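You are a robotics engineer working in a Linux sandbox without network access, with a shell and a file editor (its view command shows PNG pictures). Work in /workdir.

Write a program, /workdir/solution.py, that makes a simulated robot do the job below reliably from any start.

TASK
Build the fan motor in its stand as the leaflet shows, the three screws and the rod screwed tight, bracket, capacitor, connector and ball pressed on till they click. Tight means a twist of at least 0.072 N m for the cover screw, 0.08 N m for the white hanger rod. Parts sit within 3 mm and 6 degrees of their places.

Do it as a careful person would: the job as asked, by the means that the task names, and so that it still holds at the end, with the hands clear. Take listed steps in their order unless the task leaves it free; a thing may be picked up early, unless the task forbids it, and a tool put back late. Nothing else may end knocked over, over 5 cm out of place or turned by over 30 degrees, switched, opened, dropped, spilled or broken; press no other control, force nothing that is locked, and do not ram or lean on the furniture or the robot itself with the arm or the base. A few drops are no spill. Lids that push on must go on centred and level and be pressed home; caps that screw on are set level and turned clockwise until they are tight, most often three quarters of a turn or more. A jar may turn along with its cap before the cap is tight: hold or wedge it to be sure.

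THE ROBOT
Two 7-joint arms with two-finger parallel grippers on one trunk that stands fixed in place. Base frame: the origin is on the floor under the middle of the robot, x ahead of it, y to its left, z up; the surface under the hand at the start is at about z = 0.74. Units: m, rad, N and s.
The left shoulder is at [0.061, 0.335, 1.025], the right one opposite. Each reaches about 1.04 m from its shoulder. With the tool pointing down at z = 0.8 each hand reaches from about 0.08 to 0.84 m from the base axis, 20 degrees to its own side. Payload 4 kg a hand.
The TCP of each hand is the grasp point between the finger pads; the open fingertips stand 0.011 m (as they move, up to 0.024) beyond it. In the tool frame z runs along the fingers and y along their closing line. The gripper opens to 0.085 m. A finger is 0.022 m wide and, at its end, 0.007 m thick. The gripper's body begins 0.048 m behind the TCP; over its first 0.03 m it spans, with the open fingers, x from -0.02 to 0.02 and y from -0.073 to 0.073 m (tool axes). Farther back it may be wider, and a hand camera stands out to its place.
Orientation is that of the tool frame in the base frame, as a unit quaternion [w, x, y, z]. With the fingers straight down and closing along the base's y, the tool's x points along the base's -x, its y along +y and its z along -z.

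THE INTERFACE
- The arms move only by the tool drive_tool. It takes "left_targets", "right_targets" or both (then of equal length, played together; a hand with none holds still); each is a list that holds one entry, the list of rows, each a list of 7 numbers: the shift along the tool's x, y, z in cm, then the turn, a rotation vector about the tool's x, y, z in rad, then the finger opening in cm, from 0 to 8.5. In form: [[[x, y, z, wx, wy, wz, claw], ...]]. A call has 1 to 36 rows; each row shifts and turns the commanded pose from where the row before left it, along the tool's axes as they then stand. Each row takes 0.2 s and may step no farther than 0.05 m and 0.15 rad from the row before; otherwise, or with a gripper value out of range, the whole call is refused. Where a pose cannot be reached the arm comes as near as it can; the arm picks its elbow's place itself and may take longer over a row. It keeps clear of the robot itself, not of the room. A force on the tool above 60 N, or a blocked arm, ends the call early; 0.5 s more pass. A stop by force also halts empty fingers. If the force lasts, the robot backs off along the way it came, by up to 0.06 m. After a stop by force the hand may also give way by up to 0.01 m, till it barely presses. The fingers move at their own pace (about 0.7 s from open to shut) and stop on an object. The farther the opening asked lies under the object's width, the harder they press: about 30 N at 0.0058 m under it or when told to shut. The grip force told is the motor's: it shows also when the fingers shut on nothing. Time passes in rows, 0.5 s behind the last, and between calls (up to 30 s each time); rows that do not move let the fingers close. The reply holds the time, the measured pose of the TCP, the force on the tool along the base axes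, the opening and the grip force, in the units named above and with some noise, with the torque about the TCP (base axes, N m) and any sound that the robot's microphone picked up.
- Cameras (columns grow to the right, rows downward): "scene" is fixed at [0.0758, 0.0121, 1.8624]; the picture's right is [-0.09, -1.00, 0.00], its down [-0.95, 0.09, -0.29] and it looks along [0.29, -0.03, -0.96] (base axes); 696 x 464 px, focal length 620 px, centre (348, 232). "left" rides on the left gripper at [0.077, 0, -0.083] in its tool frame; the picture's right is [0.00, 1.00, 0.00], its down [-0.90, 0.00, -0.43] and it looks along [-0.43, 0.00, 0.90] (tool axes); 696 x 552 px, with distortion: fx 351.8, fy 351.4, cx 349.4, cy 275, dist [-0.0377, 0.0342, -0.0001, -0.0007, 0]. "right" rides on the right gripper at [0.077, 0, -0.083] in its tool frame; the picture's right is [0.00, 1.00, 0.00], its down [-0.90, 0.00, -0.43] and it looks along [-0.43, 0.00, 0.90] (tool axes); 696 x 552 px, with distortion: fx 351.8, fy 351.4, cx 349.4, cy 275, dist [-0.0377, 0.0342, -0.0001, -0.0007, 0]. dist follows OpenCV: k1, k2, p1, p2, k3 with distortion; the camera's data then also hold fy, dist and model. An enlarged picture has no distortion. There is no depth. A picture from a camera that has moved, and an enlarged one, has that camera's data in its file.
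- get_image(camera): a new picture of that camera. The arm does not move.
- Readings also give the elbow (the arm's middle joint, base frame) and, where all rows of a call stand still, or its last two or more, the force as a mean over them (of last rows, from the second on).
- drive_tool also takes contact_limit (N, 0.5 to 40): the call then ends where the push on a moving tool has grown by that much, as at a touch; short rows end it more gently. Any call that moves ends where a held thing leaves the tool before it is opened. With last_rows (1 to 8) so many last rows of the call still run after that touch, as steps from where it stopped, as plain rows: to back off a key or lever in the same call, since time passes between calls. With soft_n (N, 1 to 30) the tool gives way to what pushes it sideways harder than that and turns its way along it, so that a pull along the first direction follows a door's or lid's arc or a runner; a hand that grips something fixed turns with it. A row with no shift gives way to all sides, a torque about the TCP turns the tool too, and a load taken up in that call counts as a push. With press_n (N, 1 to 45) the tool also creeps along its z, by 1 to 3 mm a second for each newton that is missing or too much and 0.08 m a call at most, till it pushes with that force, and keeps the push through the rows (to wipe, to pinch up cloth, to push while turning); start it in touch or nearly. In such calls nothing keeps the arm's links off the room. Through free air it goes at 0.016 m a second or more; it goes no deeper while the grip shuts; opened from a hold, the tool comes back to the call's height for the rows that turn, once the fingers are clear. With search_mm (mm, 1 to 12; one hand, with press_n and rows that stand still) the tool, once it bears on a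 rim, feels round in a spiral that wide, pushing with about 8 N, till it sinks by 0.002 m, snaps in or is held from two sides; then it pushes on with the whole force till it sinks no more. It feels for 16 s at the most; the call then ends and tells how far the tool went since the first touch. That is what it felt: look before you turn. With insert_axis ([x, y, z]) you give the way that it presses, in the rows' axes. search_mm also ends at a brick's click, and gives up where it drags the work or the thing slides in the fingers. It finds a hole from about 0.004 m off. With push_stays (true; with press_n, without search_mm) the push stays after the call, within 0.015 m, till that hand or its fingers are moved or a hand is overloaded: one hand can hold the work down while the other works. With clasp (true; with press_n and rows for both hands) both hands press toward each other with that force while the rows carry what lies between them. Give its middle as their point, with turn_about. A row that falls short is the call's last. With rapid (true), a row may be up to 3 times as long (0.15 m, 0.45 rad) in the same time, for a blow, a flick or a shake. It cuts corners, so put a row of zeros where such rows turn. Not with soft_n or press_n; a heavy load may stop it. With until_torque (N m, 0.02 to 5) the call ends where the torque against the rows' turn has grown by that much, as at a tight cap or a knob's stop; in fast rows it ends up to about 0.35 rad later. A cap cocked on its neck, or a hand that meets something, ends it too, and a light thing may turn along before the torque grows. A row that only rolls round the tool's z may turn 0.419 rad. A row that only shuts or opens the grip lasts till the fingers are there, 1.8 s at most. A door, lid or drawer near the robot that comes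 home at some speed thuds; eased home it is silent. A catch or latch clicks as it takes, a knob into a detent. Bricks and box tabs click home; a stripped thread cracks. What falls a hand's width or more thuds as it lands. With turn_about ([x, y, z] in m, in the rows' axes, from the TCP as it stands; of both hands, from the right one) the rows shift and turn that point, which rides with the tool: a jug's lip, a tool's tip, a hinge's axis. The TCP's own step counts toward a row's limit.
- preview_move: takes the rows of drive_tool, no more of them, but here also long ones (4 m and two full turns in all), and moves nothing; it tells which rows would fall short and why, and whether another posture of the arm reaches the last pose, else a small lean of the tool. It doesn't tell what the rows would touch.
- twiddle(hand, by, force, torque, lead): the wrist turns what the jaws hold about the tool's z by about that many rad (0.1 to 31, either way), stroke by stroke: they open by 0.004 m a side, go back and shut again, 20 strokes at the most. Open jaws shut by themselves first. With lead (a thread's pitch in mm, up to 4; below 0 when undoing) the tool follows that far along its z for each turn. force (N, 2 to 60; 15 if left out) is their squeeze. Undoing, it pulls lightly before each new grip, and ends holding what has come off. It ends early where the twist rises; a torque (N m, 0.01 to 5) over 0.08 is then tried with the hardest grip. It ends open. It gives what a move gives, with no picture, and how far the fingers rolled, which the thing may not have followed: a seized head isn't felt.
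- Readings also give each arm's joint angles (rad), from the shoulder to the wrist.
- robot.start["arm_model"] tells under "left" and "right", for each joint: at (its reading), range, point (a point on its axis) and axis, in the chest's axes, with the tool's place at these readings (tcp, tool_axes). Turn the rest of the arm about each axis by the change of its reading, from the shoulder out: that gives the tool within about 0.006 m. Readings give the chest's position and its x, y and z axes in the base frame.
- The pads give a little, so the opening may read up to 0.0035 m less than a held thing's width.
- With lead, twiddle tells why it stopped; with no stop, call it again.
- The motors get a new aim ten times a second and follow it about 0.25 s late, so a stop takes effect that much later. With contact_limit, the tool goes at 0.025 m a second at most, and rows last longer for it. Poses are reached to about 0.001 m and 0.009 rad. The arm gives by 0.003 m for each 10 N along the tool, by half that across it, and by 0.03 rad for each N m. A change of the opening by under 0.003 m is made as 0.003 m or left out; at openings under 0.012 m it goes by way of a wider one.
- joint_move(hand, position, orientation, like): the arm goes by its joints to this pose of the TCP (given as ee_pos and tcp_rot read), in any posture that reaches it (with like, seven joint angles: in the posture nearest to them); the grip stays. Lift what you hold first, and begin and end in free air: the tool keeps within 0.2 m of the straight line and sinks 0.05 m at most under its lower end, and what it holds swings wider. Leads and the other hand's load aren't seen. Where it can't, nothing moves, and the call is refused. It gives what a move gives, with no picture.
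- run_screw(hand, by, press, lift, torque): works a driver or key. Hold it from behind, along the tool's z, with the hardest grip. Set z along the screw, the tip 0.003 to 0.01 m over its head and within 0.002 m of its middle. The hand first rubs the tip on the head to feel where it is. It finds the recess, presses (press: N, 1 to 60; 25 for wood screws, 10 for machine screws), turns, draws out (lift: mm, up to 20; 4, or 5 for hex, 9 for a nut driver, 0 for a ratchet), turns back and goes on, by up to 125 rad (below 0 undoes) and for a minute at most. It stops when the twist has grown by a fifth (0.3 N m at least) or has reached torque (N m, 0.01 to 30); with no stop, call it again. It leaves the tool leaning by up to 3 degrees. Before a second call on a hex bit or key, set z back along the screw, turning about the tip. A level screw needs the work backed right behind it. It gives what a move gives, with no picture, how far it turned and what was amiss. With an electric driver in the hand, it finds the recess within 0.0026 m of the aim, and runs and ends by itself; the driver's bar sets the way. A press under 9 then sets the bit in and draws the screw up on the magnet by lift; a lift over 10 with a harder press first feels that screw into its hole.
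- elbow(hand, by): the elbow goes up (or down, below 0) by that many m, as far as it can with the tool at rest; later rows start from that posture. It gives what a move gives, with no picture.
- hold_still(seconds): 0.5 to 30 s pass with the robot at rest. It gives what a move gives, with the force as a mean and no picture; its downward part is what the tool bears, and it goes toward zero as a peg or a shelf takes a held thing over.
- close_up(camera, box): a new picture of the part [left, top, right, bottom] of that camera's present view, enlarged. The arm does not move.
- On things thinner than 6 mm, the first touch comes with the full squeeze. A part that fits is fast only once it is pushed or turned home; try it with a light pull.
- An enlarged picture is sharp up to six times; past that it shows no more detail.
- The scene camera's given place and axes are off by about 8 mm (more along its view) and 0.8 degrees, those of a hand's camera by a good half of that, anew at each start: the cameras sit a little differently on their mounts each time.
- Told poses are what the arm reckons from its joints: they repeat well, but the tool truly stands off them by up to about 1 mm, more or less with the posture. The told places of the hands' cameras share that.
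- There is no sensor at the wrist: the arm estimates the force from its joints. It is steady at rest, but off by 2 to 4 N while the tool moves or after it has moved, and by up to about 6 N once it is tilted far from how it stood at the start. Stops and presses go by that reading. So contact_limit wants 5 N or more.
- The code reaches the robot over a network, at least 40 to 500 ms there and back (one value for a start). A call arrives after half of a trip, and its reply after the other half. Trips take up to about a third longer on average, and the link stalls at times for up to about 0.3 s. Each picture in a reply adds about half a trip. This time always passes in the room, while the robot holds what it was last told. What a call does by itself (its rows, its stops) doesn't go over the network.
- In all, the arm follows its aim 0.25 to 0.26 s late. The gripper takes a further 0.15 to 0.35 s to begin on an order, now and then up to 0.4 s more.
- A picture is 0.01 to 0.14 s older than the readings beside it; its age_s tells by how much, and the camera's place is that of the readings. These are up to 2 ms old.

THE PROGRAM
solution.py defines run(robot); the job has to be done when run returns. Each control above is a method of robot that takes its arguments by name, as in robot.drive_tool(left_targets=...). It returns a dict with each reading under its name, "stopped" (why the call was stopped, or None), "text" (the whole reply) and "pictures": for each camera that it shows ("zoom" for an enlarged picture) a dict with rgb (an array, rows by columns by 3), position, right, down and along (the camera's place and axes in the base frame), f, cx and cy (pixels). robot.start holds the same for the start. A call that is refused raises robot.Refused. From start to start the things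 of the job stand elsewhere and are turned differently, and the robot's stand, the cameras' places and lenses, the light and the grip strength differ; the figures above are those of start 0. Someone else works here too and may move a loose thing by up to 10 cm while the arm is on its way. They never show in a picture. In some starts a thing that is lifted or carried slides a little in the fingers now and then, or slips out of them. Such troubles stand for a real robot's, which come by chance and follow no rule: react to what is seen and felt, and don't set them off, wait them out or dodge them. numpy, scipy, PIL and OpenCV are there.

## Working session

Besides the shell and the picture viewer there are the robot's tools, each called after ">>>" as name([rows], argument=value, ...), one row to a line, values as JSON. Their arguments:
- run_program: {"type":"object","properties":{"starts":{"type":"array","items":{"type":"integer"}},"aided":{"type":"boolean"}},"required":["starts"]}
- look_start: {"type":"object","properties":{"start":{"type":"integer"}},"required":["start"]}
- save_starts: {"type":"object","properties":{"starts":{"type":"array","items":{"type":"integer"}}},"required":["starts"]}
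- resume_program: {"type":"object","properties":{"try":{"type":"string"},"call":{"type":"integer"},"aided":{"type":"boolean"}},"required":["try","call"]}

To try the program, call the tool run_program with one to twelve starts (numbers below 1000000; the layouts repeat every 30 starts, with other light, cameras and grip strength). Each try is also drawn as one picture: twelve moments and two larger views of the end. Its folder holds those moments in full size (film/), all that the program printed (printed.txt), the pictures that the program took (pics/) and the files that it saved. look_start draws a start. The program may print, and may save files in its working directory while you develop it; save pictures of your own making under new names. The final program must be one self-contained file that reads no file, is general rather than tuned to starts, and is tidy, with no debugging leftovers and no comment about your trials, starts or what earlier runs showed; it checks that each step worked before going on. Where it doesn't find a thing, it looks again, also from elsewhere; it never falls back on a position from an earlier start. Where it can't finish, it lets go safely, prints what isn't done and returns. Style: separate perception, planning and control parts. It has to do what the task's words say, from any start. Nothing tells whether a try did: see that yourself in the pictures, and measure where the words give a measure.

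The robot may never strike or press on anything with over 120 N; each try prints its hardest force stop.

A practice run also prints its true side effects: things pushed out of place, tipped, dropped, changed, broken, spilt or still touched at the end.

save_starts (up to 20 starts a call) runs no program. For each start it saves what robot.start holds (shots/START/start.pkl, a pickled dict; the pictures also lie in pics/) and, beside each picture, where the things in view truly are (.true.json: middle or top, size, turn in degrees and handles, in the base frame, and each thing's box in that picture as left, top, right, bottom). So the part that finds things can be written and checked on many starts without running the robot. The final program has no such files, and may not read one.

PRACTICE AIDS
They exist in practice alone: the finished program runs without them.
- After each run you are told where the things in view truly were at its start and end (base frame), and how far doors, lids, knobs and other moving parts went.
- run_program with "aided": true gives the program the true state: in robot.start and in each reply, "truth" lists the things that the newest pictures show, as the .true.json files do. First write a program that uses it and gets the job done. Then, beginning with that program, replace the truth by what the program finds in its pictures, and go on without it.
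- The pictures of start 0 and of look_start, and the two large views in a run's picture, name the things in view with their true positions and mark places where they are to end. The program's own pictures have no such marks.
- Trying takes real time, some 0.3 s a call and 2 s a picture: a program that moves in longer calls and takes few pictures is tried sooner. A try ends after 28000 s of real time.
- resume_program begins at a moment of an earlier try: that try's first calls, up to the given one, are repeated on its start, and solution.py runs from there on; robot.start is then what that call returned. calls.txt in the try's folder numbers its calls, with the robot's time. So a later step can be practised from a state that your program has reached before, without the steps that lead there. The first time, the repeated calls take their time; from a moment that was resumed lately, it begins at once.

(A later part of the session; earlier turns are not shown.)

```bash
cd /workdir; ls; ls runs | tail -20; wc -l src/*.py dev/harness.py; free -m; nproc
```

```text
dev
mont.py
pics
runs
shots
solution.py
src
start0
tab.py
tab.txt
tab2.py
025_start0
025_start2
026_start0
026_start3
026_start5
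026_start6
027_start0
028_start0
029_start1
029_start10
029_start11
029_start15
029_start17
029_start19
029_start2
029_start22
029_start3
029_start4
029_start5
029_start7
   122 src/a_math.py
   188 src/b_solids.py
   161 src/c_parts.py
   402 src/d_perception.py
   436 src/e_planning.py
   150 src/f_control.py
   532 src/g_job.py
   158 dev/harness.py
  2149 total
               total        used        free      shared  buff/cache   available
Mem:            3984         331        3510          13         373        3653
Swap:              0           0           0
2
```

```bash
cd /workdir; cat src/a_math.py src/b_solids.py src/c_parts.py
```

```text
import copy
import functools
import itertools
from collections import namedtuple

import cv2
import numpy as np
from scipy import ndimage
from scipy.optimize import least_squares
from scipy.spatial.transform import Rotation

MM = 0.001
DEG = np.pi / 180
X, Y, Z = np.eye(3)


# ======================================================================================
# Geometry
# ======================================================================================

def length(v):
    return np.sqrt(np.einsum('...i,...i', v, v))


def largest(v):
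    return np.maximum(np.maximum(v[..., 0], v[..., 1]), v[..., 2])


def unit(v):
    return v / np.maximum(length(v), 1e-12)[..., None]


def turn(vector):
    """Rotation matrix of a rotation vector."""
    return cv2.Rodrigues(np.asarray(vector, float))[0]


def turn_vector(matrix):
    return Rotation.from_matrix(matrix).as_rotvec()


def orthonormal(matrix):
    left, _, right = np.linalg.svd(matrix)
    return left @ right


def wrap(angle, period=2 * np.pi):
    return (angle + period / 2) % period - period / 2


def heading(angle):
    return np.array([np.cos(angle), np.sin(angle), 0.0])


def bearing_of(v):
    return np.arctan2(v[1], v[0])


def angle_between(a, b):
    return np.arccos(np.clip(unit(a) @ unit(b), -1, 1))


def swing(a, b):
    """The smallest rotation that takes direction a to direction b."""
    axis = np.cross(a, b)
    if length(axis) < 1e-9:
        axis = np.cross(a, X if abs(a[0]) < 0.9 else Y)
    return turn(unit(axis) * angle_between(a, b))


class Pose:
    """A rigid transform."""

    def __init__(self, p=(0, 0, 0), R=None):
        self.p = np.array(p, float)
        self.R = np.eye(3) if R is None else np.array(R, float)

    def __matmul__(self, other):
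        if isinstance(other, Pose):
            return Pose(self.p + self.R @ other.p, self.R @ other.R)
        return np.asarray(other) @ self.R.T + self.p

    def inv(self):
        return Pose(-self.R.T @ self.p, self.R.T)

    def shifted(self, step):
        return Pose(self.p + step, self.R)

    def turned(self, R, about):
        return Pose(about + R @ (self.p - about), R @ self.R)

    @property
    def axis(self):
        return self.R[:, 2]

    @property
    def tilt(self):
        return angle_between(self.axis, Z)

    @property
    def yaw(self):
        return bearing_of((swing(self.axis, Z) @ self.R)[:, 0])


def upright(p, yaw=0.0):
    return Pose(p, turn(Z * yaw))


def pointing_down(p, bearing):
    """Tool pose with the fingers straight down and the camera on the side of the bearing."""
    return Pose(p, turn(Z * bearing) @ np.diag([1.0, -1.0, -1.0]))


def leaning(tool, towards, angle, about):
    """The tool leant over about a point, so that its wrist comes towards a bearing."""
    return tool.turned(turn(heading(towards + np.pi / 2) * angle), about)


def lean_and_bearing(tool):
    """Splits a tool's orientation into its lean from straight down and its bearing."""
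    lean = swing(-Z, tool.axis)
    return turn_vector(lean), bearing_of((lean.T @ tool.R)[:, 0])


# ======================================================================================
# Shapes: solids to keep clear of, edges and colours to look for (figures in mm)
# ======================================================================================

class Turned:
    """A solid of revolution about its z axis, given by its outline as (radius, height)."""

    CELL = 0.25 * MM
    STRIDES = (np.cumsum(np.minimum(0.3 * 1.35 ** np.arange(45), 6)) + 0.5) * MM

    def __init__(self, *outline, spacing=5):
        outline = np.array(outline, float) * MM
        self.low, self.high = np.array([0, outline[:, 1].min() - 2 * MM]), outline.max(0)
        cells = (outline - self.low) / self.CELL
        inside = np.zeros(cells.max(0).astype(int)[::-1] + 9, np.uint8)
        cv2.fillPoly(inside, [np.round(cells).astype(np.int32)], 1)
        self.table = (ndimage.distance_transform_edt(1 - inside) - ndimage.distance_transform_edt(inside)).T
        self.table = (self.table + inside.T) * self.CELL
        self.skin = np.vstack([ring_points(r, z, spacing * MM) for r, z in along(outline, spacing * MM)])
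        self.box = Block(*np.array([[-self.high[0], self.high[0]]] * 2 + [[self.low[1], self.high[1]]]) / MM, spacing=500)

    def distance(self, points):
        cells = np.stack([np.hypot(points[..., 0], points[..., 1]), points[..., 2] - self.low[1]], -1) / self.CELL
        near = np.clip(np.round(cells), 0, np.array(self.table.shape) - 1).astype(int)
        beyond = np.maximum(np.abs(cells - near) - 0.5, 0) * self.CELL
        here = self.table[near[..., 0], near[..., 1]]
        return np.where(here > 0, np.hypot(here, length(beyond)), here)

    def crossed(self, starts, directions, ends):
        """Which of the rays pass through it before they end."""
        enters, leaves = self.box.passage(starts, directions)
        ray, stride = np.nonzero((self.STRIDES > enters[:, None]) & (self.STRIDES < np.minimum(leaves, ends)[:, None]))
        inside = self.distance(starts[ray] + directions[ray] * self.STRIDES[stride, None]) < -0.2 * MM
        return np.bincount(ray[inside], minlength=len(starts)) > 0


class Block:
    """A box, given by its spans along x, y and z."""

    def __init__(self, *spans, at=Pose(), spacing=5):
        spans = np.sort(np.array(spans, float)) * MM
        self.inverse, self.half = at.inv().shifted(-spans.mean(1)), np.ptp(spans, axis=1) / 2
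        counts = np.ceil(2 * self.half / (spacing * MM)).astype(int) + 1
        cells = np.stack(np.meshgrid(*(np.linspace(-1, 1, n) for n in counts)), -1).reshape(-1, 3)
        self.skin = at @ (spans.mean(1) + self.half * cells[np.abs(cells).max(1) == 1])

    def distance(self, points):
        out = np.abs(self.inverse @ points) - self.half
        return length(np.maximum(out, 0)) + np.minimum(largest(out), 0)

    def passage(self, starts, directions, inset=0.0):
        """How far along each ray it enters and leaves."""
        pace = 1 / (directions @ self.inverse.R.T + 1e-12)
        middle, half = -(self.inverse @ starts) * pace, (self.half - inset) * np.abs(pace)
        return largest(middle - half), -largest(-middle - half)

    def crossed(self, starts, directions, ends):
        enters, leaves = self.passage(starts, directions, 0.45 * MM)
        return np.maximum(enters, 0.8 * MM) < np.minimum(leaves, ends)


def tube(bore, radius, bottom, top):
    return Turned((bore, bottom), (radius, bottom), (radius, top), (bore, top))


def along(corners, spacing):
    """Points along a polyline."""
    return np.vstack([np.linspace(a, b, int(length(b - a) / spacing) + 2)
                      for a, b in zip(corners[:-1], corners[1:])])


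def ring_points(radius, height, spacing):
    count = int(max(8, 2 * np.pi * radius / spacing))
    angles = (np.arange(count) + 0.5) * 2 * np.pi / count
    return np.c_[radius * np.cos(angles), radius * np.sin(angles), np.full(count, height)]


def circle(radius, height, x=0, y=0):
    """An edge, as rows of point and direction."""
    points = ring_points(radius * MM, height * MM, np.sqrt(radius) * 0.4 * MM)
    return np.c_[points + np.array([x, y, 0]) * MM, unit(np.cross(Z, points))]


def segment(start, end):
    start, end = np.array(start) * MM, np.array(end) * MM
    points = np.linspace(start, end, int(2.5 * np.sqrt(length(end - start) / MM)) + 2)[1:-1]
    return np.c_[points, np.tile(unit(end - start), (len(points), 1))]


def frame(xs, ys, height):
    corners = [(xs[0], ys[0], height), (xs[1], ys[0], height), (xs[1], ys[1], height), (xs[0], ys[1], height)]
    return np.vstack([segment(corners[k - 1], corners[k]) for k in range(4)])


def box_edges(half_x, half_y, bottom, top):
    posts = [segment((i * half_x, j * half_y, bottom), (i * half_x, j * half_y, top)) for i in (-1, 1) for j in (-1, 1)]
    return np.vstack([frame((-half_x, half_x), (-half_y, half_y), z) for z in (bottom, top)] + posts)


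def thrice(edges):
    """Edges repeated at the three ears."""
    return np.vstack([(edges.reshape(-1, 3) @ turn(Z * angle).T).reshape(-1, 6) for angle in EAR_ANGLES])


def band(height, *radii):
    return np.vstack([ring_points(r * MM, height * MM, r * MM * 0.4) for r in radii])


def spots(xs, ys, zs):
    return np.array(list(itertools.product(xs, ys, zs)), float) * MM


class Shape:
    """What a thing is like. Paints are (colour, whether it shows, where); limbs are the round
    walls (radius, height, radius, height) whose outline depends on where they are seen from."""

    def __init__(self, name, solids, edges=(), limbs=(), paints=(), turns=0, lies=(Pose(),), leans=0):
        self.name, self.solids, self.limbs, self.paints = name, solids, limbs, paints
        self.edges = np.vstack([np.zeros((0, 6)), *edges])
        self.turns = turns      # how often it looks the same in a full turn; 0 for a round thing
        self.lies = lies        # how it may rest on a level top at height 0
        self.leans = leans * DEG    # how it typically leans when it has not come to rest flat
        self.skin = np.vstack([solid.skin for solid in solids])
        self.middle = np.array([0, 0, (self.skin[:, 2].min() + self.skin[:, 2].max()) / 2])
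        self.size = length(self.skin - self.middle).max()

    def distance(self, points):
        return np.min([solid.distance(points) for solid in self.solids], axis=0)

    def hides(self, points, eye):
        """Which of the points this shape hides from the eye."""
        directions, ends = unit(eye - points), length(eye - points) - 40 * MM
        if not np.any(length(np.cross(self.middle - points, directions)) < self.size):
            return np.zeros(len(points), bool)
        return np.any([solid.crossed(points, directions, ends) for solid in self.solids], axis=0)

    def detail(self, point, radius):
        """The same shape with only the edges near a point."""
        shape = copy.copy(self)
        shape.edges, shape.limbs = self.edges[length(self.edges[:, :3] - point) < radius], ()
        return shape

    def outline(self, eye):
        """The edges that can be seen from the eye."""
        edges = [self.edges]
        for r0, z0, r1, z1 in self.limbs:
            facing = (r0 * MM + (r1 - r0) / (z1 - z0) * (eye[2] - z0 * MM)) / max(np.hypot(*eye[:2]), MM)
            if abs(facing) < 0.8:
                for angle in bearing_of(eye) + np.arccos(facing) * np.array([-1, 1]):
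                    edges.append(segment(heading(angle) * r0 + Z * z0, heading(angle) * r1 + Z * z1))
        edges = np.vstack(edges)
        end_on = np.abs(np.sum(unit(eye - edges[:, :3]) * edges[:, 3:], axis=1)) > 0.96
        return edges[~end_on & ~self.hides(edges[:, :3], eye)]


class Thing:
    """A shape at a place."""

    def __init__(self, shape, pose, quality=1.0):
        self.shape, self.pose, self.quality = shape, pose, quality
        self.middle = pose @ shape.middle

    def skin(self):
        return self.pose @ self.shape.skin

    def distance(self, points):
        return self.shape.distance(self.pose.inv() @ points)

    def hides(self, points, eye):
        inverse = self.pose.inv()
        return self.shape.hides(inverse @ points, inverse @ eye)

    def lie(self):
        """The way to rest that it is nearest to."""
        if self.shape.turns:
            return max(self.shape.lies, key=lambda lie: lie.R[2] @ self.pose.R[2])
        return min(self.shape.lies, key=lambda lie: abs(lie.tilt - self.pose.tilt))

    @property
    def footing(self):
        """The frame in which it rests in that way: on the floor, if it does not lean."""
        up = self.pose.R[2]
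        spin = 0 if self.shape.turns or self.lie.tilt < 0.1 else bearing_of(up) - bearing_of(self.lie.R[2])
        return self.pose @ upright((0, 0, 0), spin) @ self.lie.inv()


EAR_ANGLES = np.array([0, 120, 240]) * DEG
EAR_RADIUS = 78 * MM
BENCH_TOP = 0.74            # roughly; the stand is felt for the true heights
PLATE_HEIGHT, BOARD_HEIGHT, RIM_HEIGHT = 12 * MM, 8 * MM, 41 * MM


def ears(bottom, top):
    return [Block((66, 86.4), (-8, 8), (bottom, top), at=upright((0, 0, 0), angle)) for angle in EAR_ANGLES]


def ear_edges(hole, height):
    sides = [segment((68, y, height), (82, y, height)) for y in (-8, 8)]
    return thrice(np.vstack([circle(hole, height, x=78)] + sides))


def lying(axis, angle, height, middle):
    """A way to rest: turned over about an axis, with its middle (mm up its own z) at that height."""
    R = turn(axis * angle * DEG)
    return Pose((height * Z - R @ Z * middle) * MM, R)


def pocket(near, far, half):
    walls = [((-half - 2, half + 2), (y, y + 2 * np.sign(y - other))) for y, other in ((near, far), (far, near))]
    walls += [((x, x + 2 * np.sign(x)), (near, far)) for x in (-half, half)]
    return [Block(xs, ys, (0, 9)) for xs, ys in walls]


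LOWER_COVER = Shape(
    'lower cover',
    [Turned((0, -29), (68, -29), (68, 0), (63.1, 0), (63.1, -7), (55, -7), (44, -24), (22, -24), (22, -16),
            (18.7, -16), (18.7, -24), (0, -24)), Block((-95, 95), (-95, 95), (-41, -29))] + ears(-29, 0),
    edges=[circle(68, 0), circle(63.1, 0), ear_edges(2.06, 0)],
    paints=[('light', True, band(0, 65.5)), ('light', True, band(-24, 10, 33)), ('light', False, band(-29, 92))],
    turns=3, lies=[Pose(Z * RIM_HEIGHT)])

BEARING = Shape(
    'bearing', [tube(7.5, 17.5, 0, 11)],
    edges=[circle(14.85, 11), circle(10.3, 11)],
    paints=[('blue', True, band(11, 12.7)), ('blue', False, band(11, 5, 20))], leans=20)

RING = Shape(
    'rotor ring', [tube(51, 62, 0, 14)],
    edges=[circle(61.5, 13.8), circle(51.1, 13.8)],
    paints=[('pale', True, band(14, 56.5)), ('pale', False, band(14, 25, 42))])

STATOR = Shape(
    'stator', [Turned((0, 0), (7.4, 0), (7.4, 8), (50, 8), (50, 26.4), (45, 30), (10, 30), (10, 33), (7.4, 33),
                      (7.4, 101), (6, 104), (0, 104))],
    edges=[circle(49.7, 26.4), circle(18, 30.4), circle(6, 104)], limbs=[(7.4, 36, 7.4, 100)],
    paints=[('copper', True, band(29, 24, 39)), ('copper', False, band(29, 14, 58)), ('pale', True, band(30, 14))],
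    leans=29)

SPACER = Shape(
    'spacer', [tube(7.5, 10.8, 0, 10)],
    edges=[circle(10.55, 9.8), circle(7.75, 9.8), circle(10.7, 0.4)], limbs=[(10.75, 0.5, 10.75, 9.5)],
    paints=[('brass', True, band(10, 9.2)), ('brass', False, band(5, 17))], leans=30)

UPPER_COVER = Shape(
    'upper cover', [Turned((11.3, 0), (67.7, 0), (67.7, 10.2), (62, 13.5), (46, 19.6), (22.5, 24), (22.5, 36.6),
                           (11.3, 36.6))] + ears(0, 10.3),
    edges=[circle(67.45, 10.2), circle(45.8, 19.6), circle(39.8, 20.6), circle(11.3, 36.6), ear_edges(2.7, 10.3)],
    paints=[('pale', True, band(16, 55, 32)), ('brass', True, band(20, 43)), ('pale', False, band(10, 80))],
    turns=3)

SCREW = Shape(
    'screw', [Turned((0, 0), (1.9, 0), (2.3, 0.6), (2.3, 15), (4.4, 15), (4.4, 18.2), (3.6, 20), (0, 20))],
    edges=[circle(4.35, 15), circle(3.6, 20), circle(1.9, 0)], limbs=[(2.3, 1, 2.3, 15), (4.35, 15, 4.35, 18.4)],
    paints=[('steel', True, spots([0], [0], [2, 5, 8, 11, 14])), ('steel', True, band(17.5, 1.5)),
            ('steel', False, band(8, 8))],
    lies=[lying(Y, 81, 3.3, 10), Pose()])

COLLAR = Shape(
    'collar', [tube(7.8, 10.8, 0, 18)],
    edges=[circle(10.65, 17.8), circle(8.1, 17.8), circle(10.7, 0.4)], limbs=[(10.75, 0.5, 10.75, 17.5)],
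    paints=[('black', True, band(18, 9.2)), ('black', False, band(9, 19))])

BRACKET = Shape(
    'bracket', [Block((-20, 20), (-38, 38), (0, 3)), tube(7.5, 11, 0, 14)] + pocket(17, 35, 17.6)
    + pocket(-17.5, -35, 14.6),
    edges=[circle(10.8, 14), circle(8.05, 14), frame((-19.7, 19.7), (-38, 38), 3.4), frame((-17.6, 17.6), (17, 35), 9),
           frame((-14.6, 14.6), (-35, -17.5), 9)],
    paints=[('lime', True, spots([-15, 15], [-10, 0, 10], [3])), ('lime', True, spots([-8, 8], [-26, 26], [3])),
            ('lime', False, band(3, 48))],
    turns=1)

CAPACITOR = Shape(
    'capacitor', [Block((-17, 17), (-8, 8), (0, 26))],
    edges=[box_edges(16.8, 7.8, 0.3, 25.6)],
    paints=[('black', True, spots([-15, 0, 15], [-6, 6], [2, 24])), ('black', False, spots([-25], [0], [8, 13, 18])),
            ('black', False, spots([25], [0], [8, 13, 18]))],
    turns=2, lies=[Pose(), lying(X, 90, 8, 13)], leans=20)

CONNECTOR = Shape(
    'connector', [Block((-14, 14), (-8, 8), (0, 18))],
    edges=[box_edges(13.8, 7.8, 0.3, 17.6)] + [circle(2.2, 18, x, y) for x in (-9, 0, 9) for y in (-4, 4)],
    paints=[('blue', True, spots([-12.5, -4.5, 4.5, 12.5], [-5, 0, 5], [18])), ('blue', False, band(9, 24))],
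    turns=2)

ROD = Shape(
    'rod', [Turned((7.5, 0), (14, 0), (14, 30), (10.9, 30), (10.9, 100), (9, 100), (9, 117), (7.9, 118), (0, 118),
                   (0, 25), (7.5, 25))],
    edges=[circle(7.9, 118), circle(10.9, 100), circle(14, 30), circle(14, 0)],
    limbs=[(10.9, 30, 10.9, 100), (14, 0, 14, 30)],
    paints=[('grey', True, band(height, radius)) for height, radius in ((118, 5), (60, 8), (10, 11))]
    + [('grey', False, np.vstack([band(118, 22), band(0, 28)]))])

BELL = Shape(
    'bell', [Turned((53, 0), (55, 0), (55, 8), (48.9, 43.6), (40, 52), (16, 56), (16, 70), (11.1, 70), (11.1, 52),
                    (46, 43))],
    edges=[circle(15.9, 70), circle(11.25, 70), circle(55, 0.5)], limbs=[(55, 8, 48.9, 43.6)],
    paints=[('pale', True, band(52, 25, 40)), ('pale', False, band(0, 75)), ('pale', False, band(70, 6))])

BALL = Shape(
    'ball', [Turned((9.2, 0), (17, 0), (23.4, 12), (23.4, 22), (9.2, 22))],
    edges=[circle(23.4, 22), circle(9.2, 22)],
    paints=[('black', True, band(22, 13, 20)), ('black', False, band(15, 32))])

STRIP = Shape(
    'screw strip', [Block((-12, 12), (-50, 50), (0, 7))],
    edges=[frame((-12, 12), (-50, 50), 7)] + [circle(2.8, 7, y=y) for y in (-35, 0, 35)],
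    paints=[('brown', True, spots([-7, 7], ys, [7])) for ys in ([-45, -20], [20, 45])]
    + [('brown', False, spots([-20, 20], [-30, 0, 30], [0]))],
    turns=2)

DRIVER = Shape(
    'screwdriver', [Turned((0, -101), (2.7, -99), (2.7, 0), (12.5, 3), (12, 24), (16.3, 55), (17, 92), (10, 102), (0, 103)),
                    Block((2, 21), (-21, 21), (-76, -67)), Block((2, 21), (-21, 21), (50, 75))],
    edges=[circle(12, 24), circle(17, 80)], limbs=[(2.7, -90, 2.7, 0), (12.5, 4, 12, 24), (12, 24, 16.3, 55), (16.3, 55, 17, 90)],
    paints=[('brass', True, spots([0], [-5, 5], [8, 16, 96])), ('black', True, spots([0], [-7, 7], [40, 55, 70]))],
    lies=[lying(Y, 88, 20, 0)])

LEAFLET = Shape('leaflet', [Block((0, 60), (-215, 215), (0, 300), at=Pose(R=turn(Y * 25 * DEG)), spacing=20)])

FULL_OPENING = 85 * MM
CAMERA_ON_TOOL = Pose([0.077, 0, -0.083], np.array([[0, 1, 0], [-0.9028, 0, -0.43], [-0.43, 0, 0.9028]]).T)
WRIST = Turned((0, -360), (48, -360), (48, -76), (0, -76), spacing=25)
HAND_CAMERA = Block((30, 105), (-25, 25), (-125, -68), spacing=14)


def finger_length(opening):
    """How far the fingertips stand beyond the TCP."""
    return np.interp(opening / MM, [0, 14, 20, 30, 40, 55, 70, 85], [23.8, 24.1, 24, 23.4, 22.4, 19.9, 16.1, 11]) * MM


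@functools.lru_cache(None)
def gripper_shape(opening_mm):
    half, tip = opening_mm / 2, finger_length(opening_mm * MM) / MM
    span = max(64, half + 31)
    solids = [WRIST, HAND_CAMERA, Block((-20, 20), (-span, span), (-76, -48), spacing=14)]
    for side in (-1, 1):
        solids += [Block((-11, 11), (side * half, side * (half + 7.5)), (tip - 9, tip), spacing=3),
                   Block((-11, 11), (side * half, side * (half + 14.5)), (tip - 35, tip - 9), spacing=5.5),
                   Block((-20, 20), (side * (half + 6), side * (half + 31)), (tip - 58, tip - 35), spacing=10),
                   Block((-20, 20), (side * (half + 6), side * span), (-48, tip - 58), spacing=14)]
    return Shape('gripper', solids)


def gripper(tool, opening):
    return Thing(gripper_shape(round(opening / MM)), tool)
```

```bash
cd /workdir; cat src/d_perception.py
```

```text
# ======================================================================================
# Perception
# ======================================================================================

# Spans of log(red / green), log(blue / green) and log brightness against the picture's median.
COLOURS = {
    'light': ((-0.4, 0.4), (-0.4, 0.4), (0.05, 9)),
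    'pale': ((-0.13, 0.08), (-0.14, 0.2), (-0.15, 9)),
    'grey': ((-0.13, 0.14), (-0.25, 0.2), (-0.7, 9)),
    'black': ((-0.13, 0.09), (-0.1, 0.22), (-9, -0.25)),
    'blue': ((-9, -0.1), (0.3, 9), (-9, 9)),
    'brass': ((0.0, 0.38), (-9, -0.48), (-9, 9)),
    'lime': ((-0.13, 0.1), (-0.6, 0.15), (-0.5, 9)),
    'copper': ((0.33, 9), (-9, 0), (-9, 9)),
    'brown': ((0.12, 0.45), (-0.4, 0), (-9, -0.12)),
    'green': ((-0.4, -0.13), (-0.2, 0.1), (-0.7, 0.7)),
}
COLOUR_BLUR = 0.03, 0.05, 0.1
LEAST_QUALITY = 0.2

# How far a thing may be expected to be off, along and about x, y and z.
LOOSE = (5 * MM, 5 * MM, 5 * MM, 0.3, 0.3, 0.3)
LEVEL = (5 * MM, 5 * MM, 0.05 * MM, 0.001, 0.001, 0.3)
BUILT_IN = (MM, MM, 0.01 * MM, 0.0005, 0.0005, 0.02)
HELD = (MM, 0.02 * MM, 0.01 * MM, 0.0005, 0.0005, 0.0005)
SWUNG = (MM, 0.02 * MM, 0.01 * MM, 0.0005, 0.03, 0.0005)
SLIPPED = (3 * MM, 0.02 * MM, 3 * MM, 0.0005, 0.2, 0.0005)


class View:
    """An enlarged picture with the place of its camera."""

    def __init__(self, picture, camera_error=Pose(), white=np.ones(3), hands=()):
        axes = np.array([picture['right'], picture['down'], picture['along']]).T
        self.told = Pose(picture['position'], orthonormal(axes))
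        self.camera = self.told @ camera_error
        self.focal, self.centre = picture['f'], np.array([picture['cx'], picture['cy']]) - 0.5
        self.rgb = cv2.GaussianBlur(picture['rgb'].astype(np.float32), (0, 0), 0.9)
        self.size = np.array(self.rgb.shape[1::-1])
        self.white, self.hands, self.maps = white, hands, {}
        self.explain([])

    def project(self, points):
        seen = self.camera.inv() @ points
        return seen[..., :2] / np.maximum(seen[..., 2:], 0.01) * self.focal + self.centre

    def inside(self, pixels):
        return np.all((pixels > 2) & (pixels < self.size - 3), axis=-1)

    def pixel_size(self, point):
        return (self.camera.inv() @ point)[2] / self.focal

    def ground(self, pixels, height):
        rays = np.c_[(pixels - self.centre) / self.focal, np.ones(len(pixels))] @ self.camera.R.T
        return self.camera.p + rays * (height - self.camera.p[2]) / np.minimum(rays[:, 2:], -0.3)

    def colour(self, name):
        """How much each pixel is of that colour, from 0 to 1. Steel is what is greyer than its surroundings."""
        if name not in self.maps:
            red, green, blue = cv2.split(np.log((self.rgb + 8) / np.float32(self.white)))
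            if name == 'steel':
                chroma = np.hypot(red - green, blue - green)
                around = cv2.medianBlur(np.uint8(np.minimum(chroma, 1) * 255), 71) / np.float32(255)
                self.maps[name] = np.clip(0.5 + (0.65 * around - chroma) / 0.06, 0, 1)
            else:
                values = red - green, blue - green, green - np.median(green)
                self.maps[name] = np.prod([np.clip(0.5 + np.minimum(value - low, high - value) / (2 * blur), 0, 1)
                                           for value, (low, high), blur in zip(values, COLOURS[name], COLOUR_BLUR)], 0)
        return self.maps[name]

    def explain(self, things):
        """Takes note of things in the view: they hide edges, and their colours are not those of other things."""
        self.blinds = [thing for thing in [*things, *self.hands] if self.inside(self.project(thing.skin)).any()]
        self.unexplained = np.ones(self.rgb.shape[:2], np.float32)
        for thing in self.blinds:
            if thing.shape is not STRIP and thing not in self.hands:
                pixels, radius = self.project(thing.skin), int(3.5 * MM / self.pixel_size(thing.middle))
                for pixel in pixels[self.inside(pixels)].astype(int).tolist():
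                    cv2.circle(self.unexplained, pixel, radius, 0, -1)

    def grain(self, blur):
        """The direction of the edges near each pixel, as the cosine and sine of twice its angle."""
        blur = round(max(blur, 0.8), 1)
        if blur not in self.maps:
            light = np.log(self.rgb + 30)
            dx, dy = cv2.Sobel(light, -1, 1, 0, scale=1 / 8), cv2.Sobel(light, -1, 0, 1, scale=1 / 8)
            xx, yy, xy = (cv2.GaussianBlur(product.sum(2), (0, 0), blur) for product in (dx * dx, dy * dy, dx * dy))
            self.maps[blur] = np.dstack([xx - yy, 2 * xy]) / (xx + yy + 0.025 ** 2)[..., None]
        return self.maps[blur]

    def project_shifted(self, points, shifts):
        seen = np.float32(self.camera.inv() @ points) + np.float32(shifts @ self.camera.R)[:, None]
        return seen[..., :2] * (np.float32(self.focal) / np.maximum(seen[..., 2:], 0.01)) + np.float32(self.centre)

    def paint_score(self, shape, pose, shifts=np.zeros((1, 3))):
        """How well the colours agree with a thing at each of the shifts, from 0 to 1."""
        scores = []
        for name, shows, points in shape.paints:
            pixels = self.project_shifted(pose @ points, shifts)
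            share = sample(self.colour(name) * self.unexplained, pixels)
            scores.append(((share if shows else 1 - share) * self.inside(pixels)).mean(1))
        return np.prod(scores, axis=0) ** (2 / max(len(scores), 2))

    def edge_score(self, shape, pose, shifts=np.zeros((1, 3)), slack=0.0):
        """The share of a thing's edges that the picture bears out, at each of the shifts."""
        points, directions = self.outline(shape, pose)
        if len(points) < 8:
            return np.zeros(len(shifts))
        du, dv = unit(self.project(points + directions * 0.1 * MM) - self.project(points)).T
        pixels = self.project_shifted(points, shifts)
        grain = sample(self.grain(slack / self.pixel_size(pose.p)), pixels)
        agreement = grain[..., 0] * (dv * dv - du * du) - grain[..., 1] * 2 * du * dv
        return (np.maximum(agreement, 0) ** 2 * self.inside(pixels)).mean(1)

    def outline(self, shape, pose):
        """Points and directions of the edges that this view can show of a thing."""
        edges = shape.outline(pose.inv() @ self.camera.p)
        points, directions = pose @ edges[:, :3], edges[:, 3:] @ pose.R.T
        clear = np.ones(len(points), bool)
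        for blind in self.blinds:
            clear &= ~blind.hides(points, self.camera.p)
        return points[clear], directions[clear]

    def edge_offsets(self, points, directions, reach):
        """How far from each point, across its edge, the picture shows an edge."""
        across = unit(np.cross(directions, points - self.camera.p))
        pixel = self.pixel_size(points.mean(0))
        reach = max(reach / pixel, 2)
        steps = np.arange(-int(reach) - 2, int(reach) + 3)
        pixels = self.project(points[:, None] + across[:, None] * steps[:, None] * pixel)
        profile = sample(self.rgb, pixels)
        slope = length(profile[:, 2:] - profile[:, :-2]) / (profile.mean((1, 2))[:, None] + 30)
        before, here, after = slope[:, :-2], slope[:, 1:-1], slope[:, 2:]
        merit = ((here >= before) & (here > after)) * here * np.exp(-(steps[2:-2] / reach) ** 2)
        best = np.arange(len(points)), merit.argmax(1)
        fine = 0.5 * (before[best] - after[best]) / np.minimum(before[best] - 2 * here[best] + after[best], -1e-6)
        weight = np.clip(merit[best] / 0.1 - 0.3, 0, 1) * self.inside(pixels).all(1)
        return (steps[2:-2][best[1]] + np.clip(fine, -1, 1)) * pixel, across, weight


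def sample(image, pixels):
    flat = np.float32(pixels).reshape(-1, 2)
    rows = np.resize(flat, (len(flat) // 1024 + 1, 1024, 2))
    values = cv2.remap(image, rows, None, cv2.INTER_LINEAR, borderMode=cv2.BORDER_REPLICATE)
    return values.reshape(-1, *image.shape[2:])[:len(flat)].reshape(pixels.shape[:-1] + image.shape[2:])


def fit(shape, pose, views, reach=2 * MM, leeway=LOOSE, axes=np.eye(3)):
    """Moves a thing till its edges lie on those in the views. The leeway says how far it may be
    expected to shift along and to turn about the axes."""
    start, stiffness = pose, (0.3 * MM / np.array(leeway)) ** 2
    for reach in np.geomspace(reach, 0.3 * MM, 7):
        middle = pose @ shape.middle
        rows, offsets, weights = [np.zeros((0, 6))], [[]], [[]]
        for view in views:
            points, directions = view.outline(shape, pose)
            if len(points):
                offset, across, weight = view.edge_offsets(points, directions, reach)
                rows.append(np.c_[across @ axes, np.cross(points - middle, across) @ axes])
                offsets.append(offset)
                weights.append(weight)
        rows, offsets, weights = np.vstack(rows), np.concatenate(offsets), np.concatenate(weights)
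        back = np.r_[(start @ shape.middle - middle) @ axes, turn_vector(start.R @ pose.R.T) @ axes]
        step = np.zeros(6)
        for _ in range(4):
            trust = weights / (1 + ((offsets - rows @ step) / (reach / 3)) ** 2)
            step = np.linalg.solve(rows.T @ (rows * trust[:, None]) + np.diag(stiffness),
                                   rows.T @ (trust * offsets) + stiffness * back)
        pose = pose.turned(turn(axes @ step[3:]), middle).shifted(axes @ step[:3])
    return pose


def quality(shape, pose, views):
    return np.mean([view.edge_score(shape, pose)[0] * (0.1 + 0.9 * view.paint_score(shape, pose)[0] ** 0.5) for view in views])


def grid(low, high, step):
    x, y = np.meshgrid(*(np.arange(low[k], high[k] + step / 2, step) for k in (0, 1)), indexing='ij')
    return np.c_[x.ravel(), y.ravel(), np.zeros(x.size)]


def sightings(view, shape, floor, most, near=None):
    """The likeliest places of a shape that rests at the floor's height: first by colour, then by edges."""
    corners = view.ground(view.size * np.array([[0, 0], [0, 1], [1, 0], [1, 1]]), floor)
    coarse, fine = np.clip(shape.size / 5, 2 * MM, 6 * MM), max(0.7 * MM, shape.size / 50)
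    low, high = (corners.min(0), corners.max(0)) if near is None else (near[0] - near[1], near[0] + near[1])
    places = grid(low, high, coarse) + Z * floor
    pixels, across = view.project(places), int(2.5 * shape.size / view.pixel_size(places.mean(0)))
    nearby = cv2.blur(view.colour(shape.paints[0][0]) * view.unexplained, (across, across))
    places = places[view.inside(pixels) & (sample(nearby, pixels) > 0.015)]
    nudges = grid(-coarse * np.ones(2), coarse * np.ones(2), fine)
    found = []
    for lie in shape.lies if len(places) else ():
        period = 2 * np.pi / shape.turns if shape.turns else 2 * np.pi * (0.1 < lie.tilt < 3)
        count = int(period * shape.size / (2 * coarse)) + 1
        yaws = np.arange(count) * period / count
        scores = np.array([view.paint_score(shape, upright((0, 0, 0), yaw) @ lie, places) for yaw in yaws])
        for _ in range(most):
            best = scores.max(0).argmax()
            place, fitness = places[best], scores[:, best].copy()
            if fitness.max() < 0.25:
                break
            scores[:, length(places - place) < max(0.8 * shape.size, 3 * coarse)] = 0
            steps = int(coarse / fine) + 1 if period else 1
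            trials = []
            for yaw in yaws[fitness >= 0.7 * fitness.max()]:
                for offset in ((np.arange(steps) + 0.5) / steps - 0.5) * period / count:
                    pose = upright(place, yaw + offset) @ lie
                    score = view.edge_score(shape, pose, nudges, fine / 2) + 0.3 * view.paint_score(shape, pose, nudges)
                    trials.append((score.max(), pose.shifted(nudges[score.argmax()])))
            found.append(max(trials, key=lambda trial: trial[0])[1])
    return found


def fitted(shape, start, views, reach, leeway=LOOSE, axes=np.eye(3)):
    pose = fit(shape, start, views, reach, leeway, axes)
    return Thing(shape, pose, quality(shape, pose, views))


def settle(shape, pose, views, bench):
    """Fits a loose thing: level on a board or on the bare bench, or leaning if that explains the views better."""
    pivot, footing = pose @ shape.paints[0][2].mean(0), Thing(shape, pose).footing
    sight = (pivot - views[0].camera.p) / (pivot - views[0].camera.p)[2]
    flatten = swing(footing.axis, Z)
    level, footing = pose.turned(flatten, pivot), footing.turned(flatten, pivot)
    around = (pose @ shape.middle) * [1, 1, 0] + ring_points(shape.size + 3 * MM, bench, 2 * MM)
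    bare = float(sample(views[0].colour('green'), views[0].project(around)).mean())
    floors = [bench + BOARD_HEIGHT] * (bare < 0.9) + [bench] * (bare > 0.2)
    best = finest(fitted(shape, level.shifted(sight * (floor - footing.p[2])), views, 2 * MM, LEVEL) for floor in floors)
    if shape.leans and 0.03 < best.quality < (0.8 if bare > 0.1 else 0.45):
        starts = [pose] + [level.turned(turn(heading(k * np.pi / 4) * shape.leans), pivot) for k in range(8)]
        tilted = finest(fitted(shape, start, views, 2 * MM) for start in starts)
        if tilted.quality > best.quality + 0.07:
            return tilted
    return best


def finest(things):
    return max(things, key=lambda thing: thing.quality, default=None)


def spot(shape, guess, views):
    """The pose of a thing that is known to within a few millimetres."""
    shifts = np.array(list(itertools.product(np.arange(-4, 4.1, 0.8) * MM, repeat=3)))
    scores = sum(view.edge_score(shape, guess, shifts, 0.4 * MM) for view in views)
    return fit(shape, guess.shifted(shifts[scores.argmax()]), views, MM, (3 * MM,) * 3 + (0.05,) * 3)


def held_pose(thing, tool, view, may_slide):
    """Where a thing is between the fingers. One view tells little of depth, so the thing is taken to have
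    slid or turned only where that clearly explains the picture better."""
    shape = thing.shape

    def score(pose):
        return view.edge_score(shape, pose)[0]

    kept = fit(shape, thing.pose, [view], 1.5 * MM, SWUNG if shape is SCREW or shape.size > 0.035 else HELD, tool.R)
    starts = [kept]
    if score(kept) < 0.7:
        starts += [thing.pose.turned(turn(tool.R[:, 1] * tilt * DEG), tool @ (Z * 0.015)).shifted(tool.R @ [x * MM, 0, z * MM])
                   for tilt, x, z in itertools.product((-12, 0, 12), (-4, 0, 4), (0, 4) if may_slide else (0,))]
    leeway = SLIPPED if may_slide else SLIPPED[:2] + HELD[2:3] + SLIPPED[3:]
    moved = max((fit(shape, start, [view], 2 * MM, leeway, tool.R) for start in starts), key=score)
    return moved if score(moved) > score(kept) + 0.1 else kept


def screw_head(screw, view):
    """Where a screw in the motor is, seen from above."""
    shifts = grid(-2.5 * MM * np.ones(2), 2.5 * MM * np.ones(2), 0.25 * MM)
    start = screw.shifted(shifts[view.edge_score(SCREW, screw, shifts, 0.15 * MM).argmax()])
    return fit(SCREW, start, [view], 0.5 * MM, BUILT_IN)


def likeness(screw, before, after):
    """How alike two views from one place show the cross in a screw's head: near 1 if it has not turned."""
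    top = screw.p + Z * 20 * MM
    disc = np.vstack([ring_points(radius * MM, 0, 0.15 * MM) for radius in np.arange(0.6, 2.5, 0.2)])
    shifts = grid(-0.8 * MM * np.ones(2), 0.8 * MM * np.ones(2), 0.08 * MM)
    old = sample(before.rgb, before.project(top + disc)).mean(-1)
    new = sample(after.rgb, after.project_shifted(top + disc, shifts)).mean(-1)
    return np.max(unit(new - new.mean(1, keepdims=True)) @ unit(old - old.mean()))


def looks_seated(thing, views):
    """Whether the views bear a part out where it is to be, and not better higher up or askew."""
    def score(pose):
        return np.mean([view.edge_score(thing.shape, pose)[0] for view in views])

    free = fit(thing.shape, thing.pose, views)
    astray = abs(free.p[2] - thing.pose.p[2]) > 1.8 * MM or free.tilt > 5 * DEG
    return score(thing.pose) > 0.25 and not (astray and score(free) > score(thing.pose) + 0.12)


def recognise(views, shapes, bench, known):
    """The things of these shapes that the views show, beside the known ones. Large things come first, so
    that no part of one is taken for a small thing."""
    found = []
    for shape in sorted(set(shapes), key=lambda shape: -shape.size):
        count, others, candidates = shapes.count(shape), [*known, *found], []
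        for view in views:
            view.explain(others)
            for pose in sightings(view, shape, bench + BOARD_HEIGHT, count + 2):
                if possible(Thing(shape, pose), others):
                    candidates.append(settle(shape, pose, [view], bench))
        for thing in sorted(candidates, key=lambda thing: -thing.quality):
            if count and thing.quality > LEAST_QUALITY and possible(thing, [*known, *found]):
                found.append(thing)
                count -= 1
    return found


def possible(thing, others):
    """Whether a thing can be where it seems to be. A screw only stands in its strip."""
    if thing.shape is SCREW and thing.pose.tilt < 0.5:
        if not any(other.shape is STRIP and other.distance(thing.pose.p) < 5 * MM for other in others):
            return False
    return not any(clash(thing, other) for other in others)


def clash(a, b):
    """Whether two things would take up the same room."""
    if a.shape is b.shape:
        return length(a.middle - b.middle) < 0.8 * a.shape.size
    if {a.shape, b.shape} == {SCREW, STRIP} or length(a.middle - b.middle) > a.shape.size + b.shape.size:
        return False
    small, large = sorted((a, b), key=lambda thing: thing.shape.size)
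    above = small.middle + Z * np.arange(0, 0.06, 3 * MM)[:, None]
    return large.distance(above).min() < 0 or (large.distance(small.skin) < -MM).mean() > 0.15


def right_way_up(thing, view):
    """The capacitor's larger line of print is the one nearer to its top."""
    if thing.shape is not CAPACITOR or thing.pose.tilt < 0.8:
        return thing
    face = spots(np.arange(-13, 13, 0.25), [8], np.linspace(3, 23, 100))
    ink = sample(view.rgb[..., 1], view.project(thing.pose @ face)).reshape(-1, 100).std(0)
    rows = np.flatnonzero(ink > 0.5 * ink.max())
    if np.diff(rows, append=0).argmax() < len(rows) / 2:
        return thing
    return Thing(CAPACITOR, thing.pose.turned(turn(thing.pose.R[:, 1] * np.pi), thing.middle), thing.quality)


class Ground:
    """The top of the bench and of the boards near a thing: what does not show green is taken for a board."""

    def __init__(self, view, point, bench):
        self.bench, self.low = bench, point[:2] - 50 * MM
        cells = grid(self.low, self.low + 100 * MM, MM) + Z * (bench + BOARD_HEIGHT)
        bare = sample(view.colour('green'), view.project(cells)).reshape(101, 101) > 0.5
        self.gap = np.pad(ndimage.distance_transform_edt(ndimage.median_filter(bare, 3)), 1) * MM

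    def distance(self, points):
        gap = self.gap[tuple(np.clip(np.round((points[:, :2] - self.low) / MM).astype(int) + 1, 0, 102).T)]
        above = points[:, 2] - self.bench - BOARD_HEIGHT
        return np.minimum(np.where(gap > 0, np.hypot(gap, np.maximum(above, 0)), above), above + BOARD_HEIGHT)


class Level:
    """Level ground at the height of a point."""

    def __init__(self, point):
        self.height = point[2]

    def distance(self, points):
        return points[:, 2] - self.height


def find_stand(view, bench, near=None):
    """The lower cover, as a camera sees it that may sit some millimetres off its told place."""
    starts = [pose for guess in sightings(view, LOWER_COVER, bench, 2, near) for depth in range(-28, 29, 7)
              for pose in sightings(view, LOWER_COVER, bench + depth * MM, 1, (guess.p, 18 * MM))]
    stand = finest(fitted(LOWER_COVER, start, [view], 3 * MM, LOOSE[:3] + LEVEL[3:]) for start in starts)
    stand = stand and fitted(LOWER_COVER, stand.pose, [view], 1.2 * MM)
    if stand is None or stand.quality < 0.65 or stand.pose.tilt > 3.5 * DEG:
        return None
    return stand.pose @ upright((0, 0, 0), wrap(stand.pose.yaw, EAR_ANGLES[1]) - stand.pose.yaw)


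def calibrate(views, stands, rim=None):
    """How a camera sits off its told place, from where the lower cover seems to be in its views; and where
    that cover is. The height of the rim, if known, settles what the views leave open."""
    marks = np.array([heading(angle) * EAR_RADIUS for angle in EAR_ANGLES])
    seen = [(view.camera.inv() @ stand) @ marks for view, stand in zip(views, stands)]

    def unpack(x):
        return Pose(x[:3], turn(x[3:6])), upright([x[6], x[7], rim or x[8]], x[9])

    def misses(x):
        error, cover = unpack(x)
        return np.concatenate([((view.told @ error) @ points - cover @ marks).ravel()
                               for view, points in zip(views, seen)] + [x[:6] * 0.01])

    result = least_squares(misses, np.r_[np.zeros(6), stands[0].p, stands[0].yaw], x_scale=MM)
    return *unpack(result.x), np.abs(result.fun).max()


def white_of(view, stand):
    """The colour that white has in a camera's pictures, from the lower cover's rim."""
    rim = np.median(sample(view.rgb, view.project(stand @ band(0, 65.5))), 0)
    return rim / rim[1]
```

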